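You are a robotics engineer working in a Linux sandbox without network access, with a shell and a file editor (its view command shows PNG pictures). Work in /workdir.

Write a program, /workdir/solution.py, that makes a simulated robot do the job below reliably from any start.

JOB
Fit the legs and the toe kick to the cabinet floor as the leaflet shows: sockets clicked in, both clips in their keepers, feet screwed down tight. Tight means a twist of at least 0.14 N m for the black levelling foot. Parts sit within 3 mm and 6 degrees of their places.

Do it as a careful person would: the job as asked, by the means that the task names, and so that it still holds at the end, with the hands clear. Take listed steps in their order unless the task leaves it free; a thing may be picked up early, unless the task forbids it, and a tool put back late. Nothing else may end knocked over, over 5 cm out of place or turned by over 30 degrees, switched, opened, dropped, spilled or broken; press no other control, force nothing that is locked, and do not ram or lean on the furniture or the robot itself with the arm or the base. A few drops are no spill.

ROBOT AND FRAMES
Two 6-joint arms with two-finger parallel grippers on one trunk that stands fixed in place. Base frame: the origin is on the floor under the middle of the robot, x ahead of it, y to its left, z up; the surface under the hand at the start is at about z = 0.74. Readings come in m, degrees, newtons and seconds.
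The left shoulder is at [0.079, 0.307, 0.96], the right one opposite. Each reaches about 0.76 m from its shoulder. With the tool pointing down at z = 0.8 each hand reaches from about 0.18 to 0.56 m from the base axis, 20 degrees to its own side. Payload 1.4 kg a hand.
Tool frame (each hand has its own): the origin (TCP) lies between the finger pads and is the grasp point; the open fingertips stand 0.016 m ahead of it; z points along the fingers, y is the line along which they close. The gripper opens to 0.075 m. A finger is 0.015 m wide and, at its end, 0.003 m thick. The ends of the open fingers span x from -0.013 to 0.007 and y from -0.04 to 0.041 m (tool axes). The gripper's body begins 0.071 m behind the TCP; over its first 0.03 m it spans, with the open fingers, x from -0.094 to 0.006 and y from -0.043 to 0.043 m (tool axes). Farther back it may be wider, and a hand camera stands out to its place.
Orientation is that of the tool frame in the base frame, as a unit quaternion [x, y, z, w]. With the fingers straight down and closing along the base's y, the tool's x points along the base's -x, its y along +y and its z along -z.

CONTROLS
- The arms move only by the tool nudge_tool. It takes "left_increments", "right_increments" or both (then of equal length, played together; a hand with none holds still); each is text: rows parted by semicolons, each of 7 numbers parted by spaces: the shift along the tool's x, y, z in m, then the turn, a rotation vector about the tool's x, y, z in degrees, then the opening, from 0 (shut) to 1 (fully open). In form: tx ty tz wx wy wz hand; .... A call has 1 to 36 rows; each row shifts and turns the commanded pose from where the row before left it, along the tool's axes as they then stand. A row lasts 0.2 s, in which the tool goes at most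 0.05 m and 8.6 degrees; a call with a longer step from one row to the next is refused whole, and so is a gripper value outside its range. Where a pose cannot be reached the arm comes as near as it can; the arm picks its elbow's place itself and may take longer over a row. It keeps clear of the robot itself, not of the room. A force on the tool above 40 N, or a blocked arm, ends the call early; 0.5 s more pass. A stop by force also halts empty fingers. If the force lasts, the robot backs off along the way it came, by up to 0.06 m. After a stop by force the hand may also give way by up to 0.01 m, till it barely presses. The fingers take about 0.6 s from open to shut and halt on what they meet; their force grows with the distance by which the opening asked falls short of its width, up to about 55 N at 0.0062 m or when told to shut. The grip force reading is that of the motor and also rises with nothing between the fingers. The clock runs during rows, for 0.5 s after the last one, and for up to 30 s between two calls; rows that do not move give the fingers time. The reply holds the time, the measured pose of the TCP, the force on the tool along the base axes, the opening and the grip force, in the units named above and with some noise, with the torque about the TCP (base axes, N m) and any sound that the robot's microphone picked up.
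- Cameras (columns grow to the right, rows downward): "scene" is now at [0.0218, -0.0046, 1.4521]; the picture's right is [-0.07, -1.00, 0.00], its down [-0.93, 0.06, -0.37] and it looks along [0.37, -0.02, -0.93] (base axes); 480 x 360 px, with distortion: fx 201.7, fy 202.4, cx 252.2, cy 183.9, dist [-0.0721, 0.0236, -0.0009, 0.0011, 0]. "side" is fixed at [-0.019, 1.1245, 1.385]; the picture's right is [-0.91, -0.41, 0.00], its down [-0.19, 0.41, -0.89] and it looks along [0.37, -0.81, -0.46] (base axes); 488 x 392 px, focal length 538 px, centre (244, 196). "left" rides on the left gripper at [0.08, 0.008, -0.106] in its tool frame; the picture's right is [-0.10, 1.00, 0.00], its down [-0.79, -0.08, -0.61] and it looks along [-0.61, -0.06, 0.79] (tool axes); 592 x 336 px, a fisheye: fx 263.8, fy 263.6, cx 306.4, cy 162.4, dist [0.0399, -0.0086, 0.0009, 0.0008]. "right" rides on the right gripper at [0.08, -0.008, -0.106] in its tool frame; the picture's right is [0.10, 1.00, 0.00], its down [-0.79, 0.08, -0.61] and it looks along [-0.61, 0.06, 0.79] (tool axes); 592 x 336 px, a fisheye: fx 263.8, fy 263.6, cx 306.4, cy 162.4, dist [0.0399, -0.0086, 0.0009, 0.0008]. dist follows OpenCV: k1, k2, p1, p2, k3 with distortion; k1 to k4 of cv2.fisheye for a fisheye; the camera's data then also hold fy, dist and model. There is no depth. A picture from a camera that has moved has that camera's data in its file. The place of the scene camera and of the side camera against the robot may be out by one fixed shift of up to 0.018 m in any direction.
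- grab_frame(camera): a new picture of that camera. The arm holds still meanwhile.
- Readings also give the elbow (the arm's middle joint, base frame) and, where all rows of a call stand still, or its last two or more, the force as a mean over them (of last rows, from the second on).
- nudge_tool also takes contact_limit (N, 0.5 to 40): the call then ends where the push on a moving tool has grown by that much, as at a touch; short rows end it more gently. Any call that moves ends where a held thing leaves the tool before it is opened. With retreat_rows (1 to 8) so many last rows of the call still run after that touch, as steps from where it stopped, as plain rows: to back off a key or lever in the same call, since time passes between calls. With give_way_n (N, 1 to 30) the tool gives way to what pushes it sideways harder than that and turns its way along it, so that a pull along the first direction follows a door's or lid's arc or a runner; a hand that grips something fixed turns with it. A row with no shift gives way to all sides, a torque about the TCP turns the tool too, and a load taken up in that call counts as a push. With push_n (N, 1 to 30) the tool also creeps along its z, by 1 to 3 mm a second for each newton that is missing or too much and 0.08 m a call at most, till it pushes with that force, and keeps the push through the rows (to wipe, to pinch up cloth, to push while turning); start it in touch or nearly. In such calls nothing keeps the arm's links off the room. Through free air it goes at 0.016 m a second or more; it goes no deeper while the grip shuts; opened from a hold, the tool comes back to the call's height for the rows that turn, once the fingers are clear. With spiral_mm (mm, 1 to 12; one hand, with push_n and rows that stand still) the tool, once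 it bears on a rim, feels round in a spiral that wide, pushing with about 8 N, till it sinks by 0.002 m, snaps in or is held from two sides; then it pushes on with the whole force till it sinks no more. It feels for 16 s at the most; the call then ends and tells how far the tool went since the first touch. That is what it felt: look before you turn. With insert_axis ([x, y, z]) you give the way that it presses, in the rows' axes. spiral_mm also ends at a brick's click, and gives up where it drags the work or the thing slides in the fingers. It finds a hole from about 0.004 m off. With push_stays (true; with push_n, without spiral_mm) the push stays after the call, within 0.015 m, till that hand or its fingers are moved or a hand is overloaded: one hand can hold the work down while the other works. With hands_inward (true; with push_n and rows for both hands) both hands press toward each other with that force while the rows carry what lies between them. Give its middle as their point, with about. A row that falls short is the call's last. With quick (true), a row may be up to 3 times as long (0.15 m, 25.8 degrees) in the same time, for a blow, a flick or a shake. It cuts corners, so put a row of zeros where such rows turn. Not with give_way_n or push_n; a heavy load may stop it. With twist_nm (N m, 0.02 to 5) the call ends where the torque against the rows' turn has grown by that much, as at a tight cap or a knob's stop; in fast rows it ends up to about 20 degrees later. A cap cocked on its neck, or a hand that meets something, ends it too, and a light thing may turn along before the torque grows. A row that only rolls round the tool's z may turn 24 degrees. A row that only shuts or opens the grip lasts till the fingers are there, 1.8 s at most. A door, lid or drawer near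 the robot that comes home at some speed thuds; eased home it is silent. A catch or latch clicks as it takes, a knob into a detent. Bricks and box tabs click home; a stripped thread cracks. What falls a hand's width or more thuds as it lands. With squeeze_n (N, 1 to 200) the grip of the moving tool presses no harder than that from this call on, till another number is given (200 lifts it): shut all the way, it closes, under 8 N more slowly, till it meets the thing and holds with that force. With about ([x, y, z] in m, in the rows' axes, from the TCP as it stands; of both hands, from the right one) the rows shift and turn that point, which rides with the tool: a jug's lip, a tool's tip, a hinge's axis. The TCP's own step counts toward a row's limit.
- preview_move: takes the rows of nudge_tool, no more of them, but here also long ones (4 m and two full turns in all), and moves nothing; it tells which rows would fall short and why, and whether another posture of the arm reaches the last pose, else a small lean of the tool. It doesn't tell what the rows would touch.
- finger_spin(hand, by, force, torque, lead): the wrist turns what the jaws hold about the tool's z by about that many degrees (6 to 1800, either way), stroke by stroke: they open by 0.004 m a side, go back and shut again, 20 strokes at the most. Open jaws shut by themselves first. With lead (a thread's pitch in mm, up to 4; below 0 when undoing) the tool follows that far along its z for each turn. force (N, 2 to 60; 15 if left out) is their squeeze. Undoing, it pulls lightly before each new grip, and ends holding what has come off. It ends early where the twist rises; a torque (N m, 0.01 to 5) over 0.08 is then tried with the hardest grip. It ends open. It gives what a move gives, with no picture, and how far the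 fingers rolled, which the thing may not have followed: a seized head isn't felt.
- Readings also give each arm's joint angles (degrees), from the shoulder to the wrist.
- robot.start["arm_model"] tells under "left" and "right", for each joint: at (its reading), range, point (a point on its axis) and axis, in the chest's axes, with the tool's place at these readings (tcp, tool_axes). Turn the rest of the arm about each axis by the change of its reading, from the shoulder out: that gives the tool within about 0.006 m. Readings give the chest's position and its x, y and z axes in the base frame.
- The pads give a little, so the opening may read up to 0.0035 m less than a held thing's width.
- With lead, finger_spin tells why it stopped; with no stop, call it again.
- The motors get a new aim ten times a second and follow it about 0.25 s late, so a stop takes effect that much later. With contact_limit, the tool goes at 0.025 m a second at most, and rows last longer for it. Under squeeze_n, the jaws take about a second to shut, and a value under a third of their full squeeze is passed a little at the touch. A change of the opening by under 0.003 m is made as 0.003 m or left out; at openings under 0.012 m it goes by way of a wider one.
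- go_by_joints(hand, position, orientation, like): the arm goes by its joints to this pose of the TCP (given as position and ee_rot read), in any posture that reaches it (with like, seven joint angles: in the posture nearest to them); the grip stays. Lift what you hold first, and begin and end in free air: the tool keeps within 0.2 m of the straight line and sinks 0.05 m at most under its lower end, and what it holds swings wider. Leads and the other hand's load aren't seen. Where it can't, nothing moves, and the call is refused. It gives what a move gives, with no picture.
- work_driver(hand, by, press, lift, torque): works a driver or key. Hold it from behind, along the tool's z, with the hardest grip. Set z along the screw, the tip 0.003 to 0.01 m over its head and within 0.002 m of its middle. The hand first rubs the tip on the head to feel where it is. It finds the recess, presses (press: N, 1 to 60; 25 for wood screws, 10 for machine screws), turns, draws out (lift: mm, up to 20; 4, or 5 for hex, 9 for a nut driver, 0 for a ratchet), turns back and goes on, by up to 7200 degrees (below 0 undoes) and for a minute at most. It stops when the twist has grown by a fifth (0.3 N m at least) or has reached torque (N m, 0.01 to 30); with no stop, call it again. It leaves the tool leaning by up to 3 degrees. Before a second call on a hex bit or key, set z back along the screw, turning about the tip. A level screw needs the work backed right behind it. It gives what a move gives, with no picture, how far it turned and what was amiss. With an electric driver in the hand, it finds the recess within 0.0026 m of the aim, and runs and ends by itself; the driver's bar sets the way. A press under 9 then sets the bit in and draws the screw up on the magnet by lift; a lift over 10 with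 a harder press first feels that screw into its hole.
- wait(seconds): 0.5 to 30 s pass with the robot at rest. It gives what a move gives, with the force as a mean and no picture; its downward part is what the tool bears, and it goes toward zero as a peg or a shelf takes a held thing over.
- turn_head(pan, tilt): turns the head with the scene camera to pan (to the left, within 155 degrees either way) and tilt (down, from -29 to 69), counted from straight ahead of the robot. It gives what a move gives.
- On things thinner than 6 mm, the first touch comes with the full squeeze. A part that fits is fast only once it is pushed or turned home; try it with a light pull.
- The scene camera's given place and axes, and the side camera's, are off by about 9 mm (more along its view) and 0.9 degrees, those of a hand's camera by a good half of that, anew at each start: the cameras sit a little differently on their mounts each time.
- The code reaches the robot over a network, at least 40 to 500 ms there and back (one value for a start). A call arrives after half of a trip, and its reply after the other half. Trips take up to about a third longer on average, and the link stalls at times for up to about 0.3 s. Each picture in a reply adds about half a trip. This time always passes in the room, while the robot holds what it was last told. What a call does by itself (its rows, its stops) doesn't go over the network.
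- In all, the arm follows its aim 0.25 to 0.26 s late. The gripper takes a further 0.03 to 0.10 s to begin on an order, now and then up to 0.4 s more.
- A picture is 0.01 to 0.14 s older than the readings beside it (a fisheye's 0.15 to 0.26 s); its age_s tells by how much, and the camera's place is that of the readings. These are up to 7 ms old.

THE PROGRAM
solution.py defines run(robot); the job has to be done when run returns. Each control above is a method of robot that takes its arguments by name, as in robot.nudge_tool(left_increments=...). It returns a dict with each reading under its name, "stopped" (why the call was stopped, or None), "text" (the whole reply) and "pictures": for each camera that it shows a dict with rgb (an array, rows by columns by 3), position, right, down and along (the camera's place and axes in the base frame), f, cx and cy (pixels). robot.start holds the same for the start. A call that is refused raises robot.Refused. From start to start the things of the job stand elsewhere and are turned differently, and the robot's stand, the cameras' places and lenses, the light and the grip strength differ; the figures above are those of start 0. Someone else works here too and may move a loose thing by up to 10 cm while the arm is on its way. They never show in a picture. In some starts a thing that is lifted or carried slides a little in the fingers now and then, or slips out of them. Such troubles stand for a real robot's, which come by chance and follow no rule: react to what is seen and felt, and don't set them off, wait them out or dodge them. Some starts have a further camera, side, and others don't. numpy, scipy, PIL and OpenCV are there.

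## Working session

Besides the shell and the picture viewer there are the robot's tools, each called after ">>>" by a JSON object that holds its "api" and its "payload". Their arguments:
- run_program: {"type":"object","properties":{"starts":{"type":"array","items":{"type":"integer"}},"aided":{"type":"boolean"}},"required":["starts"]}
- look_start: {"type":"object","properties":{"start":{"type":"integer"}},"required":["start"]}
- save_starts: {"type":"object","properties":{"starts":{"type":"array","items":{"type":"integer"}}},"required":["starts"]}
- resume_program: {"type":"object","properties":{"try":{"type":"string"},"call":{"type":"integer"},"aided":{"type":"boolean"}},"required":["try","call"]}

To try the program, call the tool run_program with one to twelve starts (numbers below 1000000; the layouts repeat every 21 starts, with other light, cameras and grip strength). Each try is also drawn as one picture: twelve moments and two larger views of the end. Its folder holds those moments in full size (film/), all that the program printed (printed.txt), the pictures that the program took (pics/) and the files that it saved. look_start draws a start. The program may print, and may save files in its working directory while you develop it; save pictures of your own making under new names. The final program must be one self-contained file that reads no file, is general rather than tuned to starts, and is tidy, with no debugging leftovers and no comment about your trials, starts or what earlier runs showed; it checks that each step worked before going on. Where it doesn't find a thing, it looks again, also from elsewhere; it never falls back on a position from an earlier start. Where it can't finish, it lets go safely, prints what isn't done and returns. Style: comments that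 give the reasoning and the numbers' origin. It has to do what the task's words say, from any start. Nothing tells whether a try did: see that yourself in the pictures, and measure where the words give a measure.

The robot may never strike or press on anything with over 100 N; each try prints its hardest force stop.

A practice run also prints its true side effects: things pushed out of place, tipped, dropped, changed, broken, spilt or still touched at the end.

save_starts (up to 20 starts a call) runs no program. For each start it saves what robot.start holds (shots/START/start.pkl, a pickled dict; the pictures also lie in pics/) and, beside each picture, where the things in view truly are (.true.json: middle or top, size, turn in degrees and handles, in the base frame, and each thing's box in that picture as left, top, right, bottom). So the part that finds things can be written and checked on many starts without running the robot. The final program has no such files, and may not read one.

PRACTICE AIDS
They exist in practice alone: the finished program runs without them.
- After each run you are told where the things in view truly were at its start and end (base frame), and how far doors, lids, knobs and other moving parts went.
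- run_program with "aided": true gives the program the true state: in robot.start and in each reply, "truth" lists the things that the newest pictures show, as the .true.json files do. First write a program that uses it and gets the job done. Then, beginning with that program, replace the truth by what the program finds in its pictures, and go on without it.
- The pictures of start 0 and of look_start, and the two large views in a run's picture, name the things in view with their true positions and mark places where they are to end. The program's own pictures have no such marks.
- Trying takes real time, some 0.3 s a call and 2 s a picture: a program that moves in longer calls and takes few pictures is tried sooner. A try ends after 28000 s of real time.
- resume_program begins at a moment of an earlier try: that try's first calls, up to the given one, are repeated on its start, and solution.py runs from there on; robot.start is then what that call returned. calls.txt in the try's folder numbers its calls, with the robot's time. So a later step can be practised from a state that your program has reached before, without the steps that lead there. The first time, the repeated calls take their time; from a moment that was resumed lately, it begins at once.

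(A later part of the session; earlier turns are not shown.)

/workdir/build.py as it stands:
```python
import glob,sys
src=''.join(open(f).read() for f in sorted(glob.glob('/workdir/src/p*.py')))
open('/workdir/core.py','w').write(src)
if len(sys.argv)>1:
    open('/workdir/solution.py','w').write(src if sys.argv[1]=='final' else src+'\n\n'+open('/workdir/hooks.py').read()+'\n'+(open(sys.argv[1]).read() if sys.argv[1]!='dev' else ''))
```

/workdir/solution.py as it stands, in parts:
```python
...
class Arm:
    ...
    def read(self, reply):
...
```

```bash
cd /workdir && python3 lint.py 130 && python3 build.py final && cp solution.py tmp/final_087.py && wc -l solution.py && python3 -c "import ast;ast.parse(open('solution.py').read())" && grep -n -i -E "debug|trial|start [0-9]|earlier run|open\(|imwrite|pickle" solution.py | head
```

```text
unbound []
unused ['_']
no such attr []
long [] lines 2908
2908 solution.py
```

>>> {"api": "run_program", "payload": {"starts": [276,277,279,281,282,283,284,285]}}

```text
start 276: the program ran to its end; ended at 2610 s after 1102 calls; force stops 0; side effects: none; picture: runs/087_start276/film.png
truly, at the start (base frame, m): cabinet floor panel middle [0.46, 0.04, 0.749], turned -90.0 degrees; grey cabinet leg middle [0.554, 0.307, 0.779], turned 77.0 degrees; grey cabinet leg middle [0.638, 0.191, 0.779], turned -94.0 degrees; grey cabinet leg middle [0.382, -0.33, 0.779], turned -45.0 degrees; grey cabinet leg middle [0.525, -0.431, 0.779], turned 146.0 degrees; blue toe kick clip middle [0.649, 0.358, 0.75], turned -92.0 degrees; blue toe kick clip middle [0.502, -0.347, 0.75], turned 95.0 degrees; brown toe kick board middle [0.256, 0.048, 0.782], turned 82.0 degrees; black leg socket middle [0.288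, -0.215, 0.756], turned 146.0 degrees; black levelling foot middle [0.269, 0.315, 0.755], turned 24.0 degrees; black leg socket middle [0.716, -0.294, 0.756], turned 66.0 degrees; black levelling foot middle [0.437, 0.541, 0.755], turned 172.0 degrees; black leg socket middle [0.51, -0.235, 0.759], turned -90.0 degrees; black levelling foot middle [0.62, 0.5, 0.755], turned 180.0 degrees; black leg socket middle [0.59, -0.235, 0.759], turned -90.0 degrees; black levelling foot middle [0.375, 0.312, 0.755], turned -97.0 degrees
truly, at the end (base frame, m): cabinet floor panel middle [0.46, 0.04, 0.749], turned -90.0 degrees; grey cabinet leg middle [0.54, 0.17, 0.803], turned 90.0 degrees; grey cabinet leg middle [0.415, -0.09, 0.803], turned -90.0 degrees; grey cabinet leg middle [0.415, 0.17, 0.803], turned 90.0 degrees; grey cabinet leg middle [0.54, -0.09, 0.803], turned -179.0 degrees; blue toe kick clip middle [0.404, -0.09, 0.79], turned -91.0 degrees; blue toe kick clip middle [0.404, 0.17, 0.79], turned -90.0 degrees; brown toe kick board middle [0.366, 0.04, 0.8], turned -90.0 degrees; black leg socket middle [0.54, 0.17, 0.764], turned -90.0 degrees; black levelling foot middle [0.415, 0.17, 0.843], turned 39.0 degrees; black leg socket middle [0.415, -0.09, 0.764], turned 90.0 degrees; black levelling foot middle [0.54, 0.17, 0.843], turned 97.0 degrees; black leg socket middle [0.54, -0.09, 0.764], turned -90.0 degrees; black levelling foot middle [0.415, -0.09, 0.843], turned 33.0 degrees; black leg socket middle [0.415, 0.17, 0.764], turned -90.0 degrees; black levelling foot middle [0.54, -0.09, 0.843], turned 158.0 degrees
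Setback: the fingers closed to 0.000 m on the foot.

start 277: the program ran to its end; ended at 2202 s after 1026 calls; force stops 0; side effects: none; picture: runs/087_start277/film.png
truly, at the start (base frame, m): cabinet floor panel middle [0.47, -0.078, 0.749], turned -92.0 degrees; grey cabinet leg middle [0.342, 0.158, 0.779], turned 172.0 degrees; grey cabinet leg middle [0.415, 0.426, 0.779], turned -68.0 degrees; grey cabinet leg middle [0.285, -0.37, 0.779], turned -99.0 degrees; grey cabinet leg middle [0.736, -0.221, 0.779], turned -172.0 degrees; blue toe kick clip middle [0.622, 0.169, 0.75], turned -58.0 degrees; blue toe kick clip middle [0.506, -0.489, 0.75], turned -89.0 degrees; brown toe kick board middle [0.264, 0.043, 0.782], turned 81.0 degrees; black leg socket middle [0.384, -0.51, 0.756], turned -84.0 degrees; black levelling foot middle [0.388, 0.363, 0.755], turned -83.0 degrees; black leg socket middle [0.51, -0.564, 0.756], turned 163.0 degrees; black levelling foot middle [0.471, 0.208, 0.755], turned -146.0 degrees; black leg socket middle [0.274, -0.21, 0.756], turned 54.0 degrees; black levelling foot middle [0.58, 0.429, 0.755], turned 70.0 degrees; black leg socket middle [0.6, -0.388, 0.756], turned -165.0 degrees; black levelling foot middle [0.379, 0.216, 0.755], turned 177.0 degrees
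truly, at the end (base frame, m): cabinet floor panel middle [0.47, -0.078, 0.749], turned -92.0 degrees; grey cabinet leg middle [0.429, 0.054, 0.803], turned 179.0 degrees; grey cabinet leg middle [0.554, 0.049, 0.803], turned -92.0 degrees; grey cabinet leg middle [0.545, -0.211, 0.803], turned -92.0 degrees; grey cabinet leg middle [0.42, -0.207, 0.803], turned 178.0 degrees; blue toe kick clip middle [0.409, -0.206, 0.79], turned -92.0 degrees; blue toe kick clip middle [0.418, 0.054, 0.79], turned -92.0 degrees; brown toe kick board middle [0.375, -0.076, 0.8], turned -92.0 degrees; black leg socket middle [0.554, 0.049, 0.764], turned -92.0 degrees; black levelling foot middle [0.429, 0.054, 0.843], turned -24.0 degrees; black leg socket middle [0.429, 0.053, 0.764], turned -92.0 degrees; black levelling foot middle [0.554, 0.049, 0.843], turned -178.0 degrees; black leg socket middle [0.545, -0.211, 0.764], turned 88.0 degrees; black levelling foot middle [0.42, -0.207, 0.843], turned 173.0 degrees; black leg socket middle [0.42, -0.206, 0.764], turned -92.0 degrees; black levelling foot middle [0.545, -0.211, 0.843], turned 160.0 degrees

start 279: the program ran to its end; ended at 2082 s after 1041 calls; force stops 0; side effects: none; picture: runs/087_start279/film.png
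truly, at the start (base frame, m): cabinet floor panel middle [0.449, 0.066, 0.749], turned -84.0 degrees; grey cabinet leg middle [0.308, 0.504, 0.779], turned -161.0 degrees; grey cabinet leg middle [0.635, 0.217, 0.779], turned 165.0 degrees; grey cabinet leg middle [0.548, -0.34, 0.779], turned -89.0 degrees; grey cabinet leg middle [0.495, -0.338, 0.779], turned 83.0 degrees; blue toe kick clip middle [0.384, 0.53, 0.75], turned -20.0 degrees; blue toe kick clip middle [0.679, -0.271, 0.75], turned -64.0 degrees; brown toe kick board middle [0.251, 0.051, 0.782], turned -86.0 degrees; black leg socket middle [0.299, -0.219, 0.756], turned 86.0 degrees; black levelling foot middle [0.58, 0.532, 0.755], turned 174.0 degrees; black leg socket middle [0.43, -0.235, 0.759], turned -90.0 degrees; black levelling foot middle [0.344, 0.343, 0.755], turned -129.0 degrees; black leg socket middle [0.436, -0.458, 0.756], turned -7.0 degrees; black levelling foot middle [0.713, 0.291, 0.755], turned -1.0 degrees; black leg socket middle [0.658, -0.409, 0.756], turned -94.0 degrees; black levelling foot middle [0.648, 0.409, 0.755], turned -46.0 degrees
truly, at the end (base frame, m): cabinet floor panel middle [0.45, 0.066, 0.749], turned -84.0 degrees; grey cabinet leg middle [0.516, 0.204, 0.803], turned -174.0 degrees; grey cabinet leg middle [0.392, 0.191, 0.803], turned -175.0 degrees; grey cabinet leg middle [0.418, -0.068, 0.803], turned -84.0 degrees; grey cabinet leg middle [0.542, -0.055, 0.803], turned 96.0 degrees; blue toe kick clip middle [0.407, -0.069, 0.79], turned -83.0 degrees; blue toe kick clip middle [0.381, 0.19, 0.79], turned -83.0 degrees; brown toe kick board middle [0.356, 0.055, 0.8], turned -84.0 degrees; black leg socket middle [0.516, 0.204,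 0.764], turned 95.0 degrees; black levelling foot middle [0.542, -0.055, 0.843], turned 104.0 degrees; black leg socket middle [0.542, -0.055, 0.764], turned -84.0 degrees; black levelling foot middle [0.516, 0.204, 0.843], turned -48.0 degrees; black leg socket middle [0.418, -0.068, 0.764], turned 96.0 degrees; black levelling foot middle [0.392, 0.191, 0.843], turned 87.0 degrees; black leg socket middle [0.392, 0.191, 0.764], turned -84.0 degrees; black levelling foot middle [0.418, -0.068, 0.843], turned -93.0 degrees

start 281: the program ran to its end; ended at 1995 s after 992 calls; force stops 0; side effects: none; picture: runs/087_start281/film.png
truly, at the start (base frame, m): cabinet floor panel middle [0.403, 0.046, 0.749], turned -87.0 degrees; grey cabinet leg middle [0.653, 0.304, 0.779], turned 82.0 degrees; grey cabinet leg middle [0.483, 0.287, 0.779], turned 0.0 degrees; grey cabinet leg middle [0.315, -0.308, 0.779], turned -42.0 degrees; grey cabinet leg middle [0.583, -0.434, 0.779], turned -74.0 degrees; blue toe kick clip middle [0.476, 0.552, 0.75], turned -121.0 degrees; blue toe kick clip middle [0.653, -0.281, 0.75], turned -158.0 degrees; brown toe kick board middle [0.207, 0.035, 0.782], turned 92.0 degrees; black leg socket middle [0.344, -0.399, 0.756], turned -43.0 degrees; black levelling foot middle [0.408, 0.413, 0.76], turned -31.0 degrees; black leg socket middle [0.38, -0.235, 0.759], turned -90.0 degrees; black levelling foot middle [0.565, 0.298, 0.755], turned 109.0 degrees; black leg socket middle [0.235, -0.357, 0.756], turned -167.0 degrees; black levelling foot middle [0.293, 0.301, 0.755], turned -144.0 degrees; black leg socket middle [0.493, -0.409, 0.756], turned 3.0 degrees; black levelling foot middle [0.581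, 0.148, 0.755], turned 26.0 degrees
truly, at the end (base frame, m): cabinet floor panel middle [0.403, 0.046, 0.749], turned -87.0 degrees; grey cabinet leg middle [0.352, 0.173, 0.803], turned 3.0 degrees; grey cabinet leg middle [0.476, 0.18, 0.803], turned 1.0 degrees; grey cabinet leg middle [0.489, -0.08, 0.803], turned 3.0 degrees; grey cabinet leg middle [0.364, -0.086, 0.803], turned 3.0 degrees; blue toe kick clip middle [0.353, -0.087, 0.79], turned -88.0 degrees; blue toe kick clip middle [0.341, 0.173, 0.79], turned -87.0 degrees; brown toe kick board middle [0.309, 0.041, 0.8], turned -87.0 degrees; black leg socket middle [0.352, 0.174, 0.764], turned 92.0 degrees; black levelling foot middle [0.476, 0.18, 0.843], turned -59.0 degrees; black leg socket middle [0.489, -0.08, 0.764], turned -87.0 degrees; black levelling foot middle [0.489, -0.08, 0.843], turned 66.0 degrees; black leg socket middle [0.476, 0.179, 0.764], turned -87.0 degrees; black levelling foot middle [0.364, -0.086, 0.843], turned -95.0 degrees; black leg socket middle [0.364, -0.086, 0.764], turned 93.0 degrees; black levelling foot middle [0.352, 0.173, 0.843], turned 104.0 degrees
Setback: the fingers closed to 0.000 m on the socket.
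Setback: the leg slipped out of the fingers.

start 282: the program ran to its end; ended at 2694 s after 1246 calls; force stops 0; side effects: none; picture: runs/087_start282/film.png
truly, at the start (base frame, m): cabinet floor panel middle [0.489, -0.064, 0.749], turned -93.0 degrees; grey cabinet leg middle [0.295, 0.422, 0.779], turned 70.0 degrees; grey cabinet leg middle [0.627, 0.233, 0.779], turned 75.0 degrees; grey cabinet leg middle [0.722, -0.457, 0.779], turned -126.0 degrees; grey cabinet leg middle [0.629, -0.391, 0.779], turned 84.0 degrees; blue toe kick clip middle [0.44, 0.215, 0.75], turned -2.0 degrees; blue toe kick clip middle [0.464, -0.461, 0.75], turned -7.0 degrees; brown toe kick board middle [0.288, -0.012, 0.782], turned -95.0 degrees; black leg socket middle [0.342, -0.317, 0.756], turned -136.0 degrees; black levelling foot middle [0.468, 0.313, 0.76], turned 44.0 degrees; black leg socket middle [0.48, -0.335, 0.759], turned -90.0 degrees; black levelling foot middle [0.318, 0.241, 0.755], turned 116.0 degrees; black leg socket middle [0.315, -0.474, 0.756], turned -92.0 degrees; black levelling foot middle [0.513, 0.448, 0.755], turned 165.0 degrees; black leg socket middle [0.493, -0.578, 0.756], turned -17.0 degrees; black levelling foot middle [0.726, 0.293, 0.755], turned 103.0 degrees
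truly, at the end (base frame, m): cabinet floor panel middle [0.489, -0.064, 0.749], turned -93.0 degrees; grey cabinet leg middle [0.45, 0.068, 0.803], turned -4.0 degrees; grey cabinet leg middle [0.575, 0.062, 0.803], turned 85.0 degrees; grey cabinet leg middle [0.437, -0.191, 0.803], turned 177.0 degrees; grey cabinet leg middle [0.563, -0.197, 0.803], turned 88.0 degrees; blue toe kick clip middle [0.439, 0.069, 0.79], turned -94.0 degrees; blue toe kick clip middle [0.426, -0.191, 0.79], turned -93.0 degrees; brown toe kick board middle [0.396, -0.059, 0.8], turned -93.0 degrees; black leg socket middle [0.575, 0.062, 0.764], turned 87.0 degrees; black levelling foot middle [0.45, 0.068, 0.843], turned 8.0 degrees; black leg socket middle [0.562, -0.197, 0.764], turned -93.0 degrees; black levelling foot middle [0.563, -0.197, 0.843], turned 84.0 degrees; black leg socket middle [0.45, 0.068, 0.764], turned -93.0 degrees; black levelling foot middle [0.575, 0.062, 0.843], turned 115.0 degrees; black leg socket middle [0.438, -0.191, 0.764], turned 87.0 degrees; black levelling foot middle [0.437, -0.191, 0.843], turned 40.0 degrees
Setback: the toe kick slipped out of the fingers.
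Setback: the foot slipped out of the fingers.
Setback: the fingers closed to 0.000 m on the foot.

start 283: the program ran to its end; ended at 2795 s after 1281 calls; force stops 0; side effects: none; picture: runs/087_start283/film.png
truly, at the start (base frame, m): cabinet floor panel middle [0.508, 0.037, 0.749], turned -94.0 degrees; grey cabinet leg middle [0.275, 0.303, 0.779], turned -87.0 degrees; grey cabinet leg middle [0.543, 0.533, 0.779], turned 93.0 degrees; grey cabinet leg middle [0.353, -0.387, 0.779], turned 34.0 degrees; grey cabinet leg middle [0.333, -0.296, 0.779], turned 0.0 degrees; blue toe kick clip middle [0.627, 0.299, 0.75], turned 28.0 degrees; blue toe kick clip middle [0.523, -0.354, 0.75], turned -127.0 degrees; brown toe kick board middle [0.332, 0.145, 0.782], turned -92.0 degrees; black leg socket middle [0.288, -0.197, 0.756], turned -89.0 degrees; black levelling foot middle [0.436, 0.51, 0.755], turned 25.0 degrees; black leg socket middle [0.48, -0.235, 0.759], turned -90.0 degrees; black levelling foot middle [0.713, 0.307, 0.755], turned -102.0 degrees; black leg socket middle [0.692, -0.328, 0.756], turned -88.0 degrees; black levelling foot middle [0.418, 0.292, 0.755], turned 43.0 degrees; black leg socket middle [0.605, -0.491, 0.756], turned 31.0 degrees; black levelling foot middle [0.56, 0.371, 0.757], turned 108.0 degrees
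truly, at the end (base frame, m): cabinet floor panel middle [0.508, 0.037, 0.749], turned -94.0 degrees; grey cabinet leg middle [0.472, 0.17, 0.803], turned -93.0 degrees; grey cabinet leg middle [0.597, 0.162, 0.803], turned 86.0 degrees; grey cabinet leg middle [0.578, -0.098, 0.803], turned -4.0 degrees; grey cabinet leg middle [0.454, -0.089, 0.803], turned -4.0 degrees; blue toe kick clip middle [0.461, 0.17, 0.79], turned -94.0 degrees; blue toe kick clip middle [0.443, -0.088, 0.79], turned -94.0 degrees; brown toe kick board middle [0.414, 0.043, 0.8], turned -94.0 degrees; black leg socket middle [0.597, 0.161, 0.764], turned 86.0 degrees; black levelling foot middle [0.472, 0.17, 0.843], turned -38.0 degrees; black leg socket middle [0.579, -0.098, 0.764], turned -94.0 degrees; black levelling foot middle [0.454, -0.089, 0.843], turned 88.0 degrees; black leg socket middle [0.454, -0.089, 0.764], turned -94.0 degrees; black levelling foot middle [0.578, -0.098, 0.843], turned -141.0 degrees; black leg socket middle [0.472, 0.17, 0.764], turned -94.0 degrees; black levelling foot middle [0.597, 0.162, 0.843], turned 156.0 degrees

start 284: the program ran to its end; ended at 1991 s after 987 calls; force stops 0; side effects: none; picture: runs/087_start284/film.png
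truly, at the start (base frame, m): cabinet floor panel middle [0.418, 0.02, 0.749], turned -91.0 degrees; grey cabinet leg middle [0.684, 0.317, 0.779], turned 95.0 degrees; grey cabinet leg middle [0.266, 0.292, 0.779], turned -11.0 degrees; grey cabinet leg middle [0.459, -0.325, 0.779], turned 124.0 degrees; grey cabinet leg middle [0.59, -0.11, 0.779], turned -173.0 degrees; blue toe kick clip middle [0.495, 0.297, 0.75], turned -88.0 degrees; blue toe kick clip middle [0.618, -0.453, 0.75], turned -19.0 degrees; brown toe kick board middle [0.237, 0.033, 0.782], turned 95.0 degrees; black leg socket middle [0.3, -0.235, 0.759], turned -90.0 degrees; black levelling foot middle [0.313, 0.536, 0.755], turned -102.0 degrees; black leg socket middle [0.217, -0.215, 0.756], turned -108.0 degrees; black levelling foot middle [0.408, 0.515, 0.755], turned 155.0 degrees; black leg socket middle [0.629, -0.307, 0.756], turned -134.0 degrees; black levelling foot middle [0.593, 0.25, 0.755], turned -179.0 degrees; black leg socket middle [0.37, -0.487, 0.756], turned -57.0 degrees; black levelling foot middle [0.621, 0.445, 0.755], turned 97.0 degrees
truly, at the end (base frame, m): cabinet floor panel middle [0.418, 0.02, 0.749], turned -91.0 degrees; grey cabinet leg middle [0.371, -0.109, 0.803], turned 88.0 degrees; grey cabinet leg middle [0.501, 0.149, 0.803], turned -1.0 degrees; grey cabinet leg middle [0.496, -0.111, 0.803], turned 179.0 degrees; grey cabinet leg middle [0.376, 0.151, 0.803], turned -91.0 degrees; blue toe kick clip middle [0.365, 0.152, 0.79], turned -94.0 degrees; blue toe kick clip middle [0.361, -0.108, 0.79], turned -93.0 degrees; brown toe kick board middle [0.325, 0.024, 0.8], turned -91.0 degrees; black leg socket middle [0.501, 0.149, 0.764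], turned -91.0 degrees; black levelling foot middle [0.501, 0.149, 0.843], turned -73.0 degrees; black leg socket middle [0.371, -0.109, 0.764], turned -92.0 degrees; black levelling foot middle [0.376, 0.151, 0.843], turned 93.0 degrees; black leg socket middle [0.376, 0.151, 0.764], turned -91.0 degrees; black levelling foot middle [0.496, -0.111, 0.843], turned 136.0 degrees; black leg socket middle [0.496, -0.111, 0.764], turned -91.0 degrees; black levelling foot middle [0.371, -0.109, 0.843], turned 36.0 degrees

start 285: the program ran to its end; ended at 2126 s after 885 calls; force stops 0; side effects: none; picture: runs/087_start285/film.png
truly, at the start (base frame, m): cabinet floor panel middle [0.452, -0.064, 0.749], turned 89.0 degrees; grey cabinet leg middle [0.659, 0.19, 0.779], turned 58.0 degrees; grey cabinet leg middle [0.64, 0.266, 0.779], turned 106.0 degrees; grey cabinet leg middle [0.381, -0.443, 0.779], turned -179.0 degrees; grey cabinet leg middle [0.496, -0.445, 0.779], turned 159.0 degrees; blue toe kick clip middle [0.366, 0.201, 0.75], turned -98.0 degrees; blue toe kick clip middle [0.294, -0.498, 0.75], turned -109.0 degrees; brown toe kick board middle [0.256, -0.012, 0.782], turned -96.0 degrees; black leg socket middle [0.243, -0.257, 0.756], turned -161.0 degrees; black levelling foot middle [0.506, 0.213, 0.755], turned 32.0 degrees; black leg socket middle [0.416, -0.541, 0.756], turned -30.0 degrees; black levelling foot middle [0.237, 0.225, 0.755], turned 71.0 degrees; black leg socket middle [0.571, -0.546, 0.756], turned 0.0 degrees; black levelling foot middle [0.309, 0.438, 0.755], turned 121.0 degrees; black leg socket middle [0.635, -0.364, 0.756], turned 127.0 degrees; black levelling foot middle [0.508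, 0.42, 0.755], turned 126.0 degrees
truly, at the end (base frame, m): cabinet floor panel middle [0.452, -0.063, 0.749], turned 89.0 degrees; grey cabinet leg middle [0.369, -0.192, 0.803], turned -1.0 degrees; grey cabinet leg middle [0.499, 0.066, 0.803], turned 89.0 degrees; grey cabinet leg middle [0.495, -0.194, 0.803], turned 179.0 degrees; grey cabinet leg middle [0.374, 0.067, 0.803], turned -91.0 degrees; blue toe kick clip middle [0.51, 0.066, 0.79], turned 89.0 degrees; blue toe kick clip middle [0.506, -0.194, 0.79], turned 90.0 degrees; brown toe kick board middle [0.545, -0.064, 0.8], turned 89.0 degrees; black leg socket middle [0.495, -0.194, 0.764], turned -91.0 degrees; black levelling foot middle [0.374, 0.067, 0.843], turned -29.0 degrees; black leg socket middle [0.499, 0.066, 0.764], turned 89.0 degrees; black levelling foot middle [0.495, -0.194, 0.843], turned 24.0 degrees; black leg socket middle [0.374, 0.068, 0.764], turned 89.0 degrees; black levelling foot middle [0.499, 0.066, 0.843], turned -45.0 degrees; black leg socket middle [0.37, -0.192, 0.764], turned 89.0 degrees; black levelling foot middle [0.369, -0.192, 0.843], turned 49.0 degrees
```

```bash
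cd /workdir && cmp solution.py tmp/final_087.py && for d in runs/087_*; do echo "== $d"; cat $d/printed.txt; done; ls runs/087_start284; ls
```

```text
== runs/087_start276
Setback: the fingers closed to 0.000 m on the foot.
== runs/087_start277
== runs/087_start279
== runs/087_start281
Setback: the fingers closed to 0.000 m on the socket.
Setback: the leg slipped out of the fingers.
== runs/087_start282
Setback: the toe kick slipped out of the fingers.
Setback: the foot slipped out of the fingers.
Setback: the fingers closed to 0.000 m on the foot.
== runs/087_start283
== runs/087_start284
== runs/087_start285
calls.txt
film
film.png
pics
printed.txt
solution.py
__pycache__
b1.py
b2.py
b3.py
b4.py
b5.py
build.py
c1.py
c2.py
c3.py
cam.py
core.py
d1.py
d2.py
dev.py
drops.py
e1.py
e10.py
e2.py
e3.py
e4.py
e5.py
e6.py
e7.py
e8.py
e9.py
ed.py
ed1.py
ed10.py
ed11.py
ed12.py
ed13.py
ed14.py
ed15.py
ed16.py
ed17.py
ed18.py
ed19.py
ed2.py
ed20.py
ed21.py
ed22.py
ed23.py
ed24.py
ed25.py
ed26.py
ed27.py
ed28.py
ed29.py
ed3.py
ed30.py
ed31.py
ed32.py
ed33.py
ed33b.py
ed34.py
ed35.py
ed36.py
ed37.py
ed38.py
ed39.py
ed4.py
ed5.py
ed6.py
ed7.py
ed8.py
ed9.py
fs.py
g.sh
hooks.py
kin.py
lg.sh
lint.py
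mont.py
mv.py
mv2.py
paper.py
pics
pm.py
rect.py
rs.py
rs2.py
runs
rv.py
sf.py
shapefit.py
shapes.py
sheet.py
shots
solution.py
src
src_031
src_038
src_040
src_047
src_048b
src_053
src_067
src_070
src_072
src_076
src_079
src_083
src_086
src_v1
st.py
start0
t1.py
t10.py
t11.py
t12.py
t13.py
t14.py
t2.py
t20.py
t21.py
t22.py
t23.py
t24.py
t25.py
t3.py
t30.py
t31.py
t32.py
t33.py
t34.py
t35.py
t36.py
t37.py
t38.py
t39.py
t4.py
t40.py
t41.py
t42.py
t43.py
t44.py
t45.py
t46.py
t47.py
t48.py
t49.py
t5.py
t50.py
t51.py
t52.py
t53.py
t54.py
t55.py
t56.py
t57.py
t58.py
t6.py
t60.py
t61.py
t62.py
t63.py
t64.py
t65.py
t66.py
t67.py
t68.py
t69.py
t7.py
t70.py
t71.py
t72.py
t73.py
t74.py
t75.py
t76.py
t77.py
t78.py
t79.py
t8.py
t80.py
t81.py
t82.py
t83.py
t84.py
t85.py
t86.py
t87.py
t88.py
t89.py
t9.py
t90.py
t91.py
t92.py
t93.py
t94.py
tmp
tp.py
u1.py
u2.py
u3.py
u4.py
up.py
ut.py
vis.py
z.py
z2.py
z3.py
zc.py
zz.py
```

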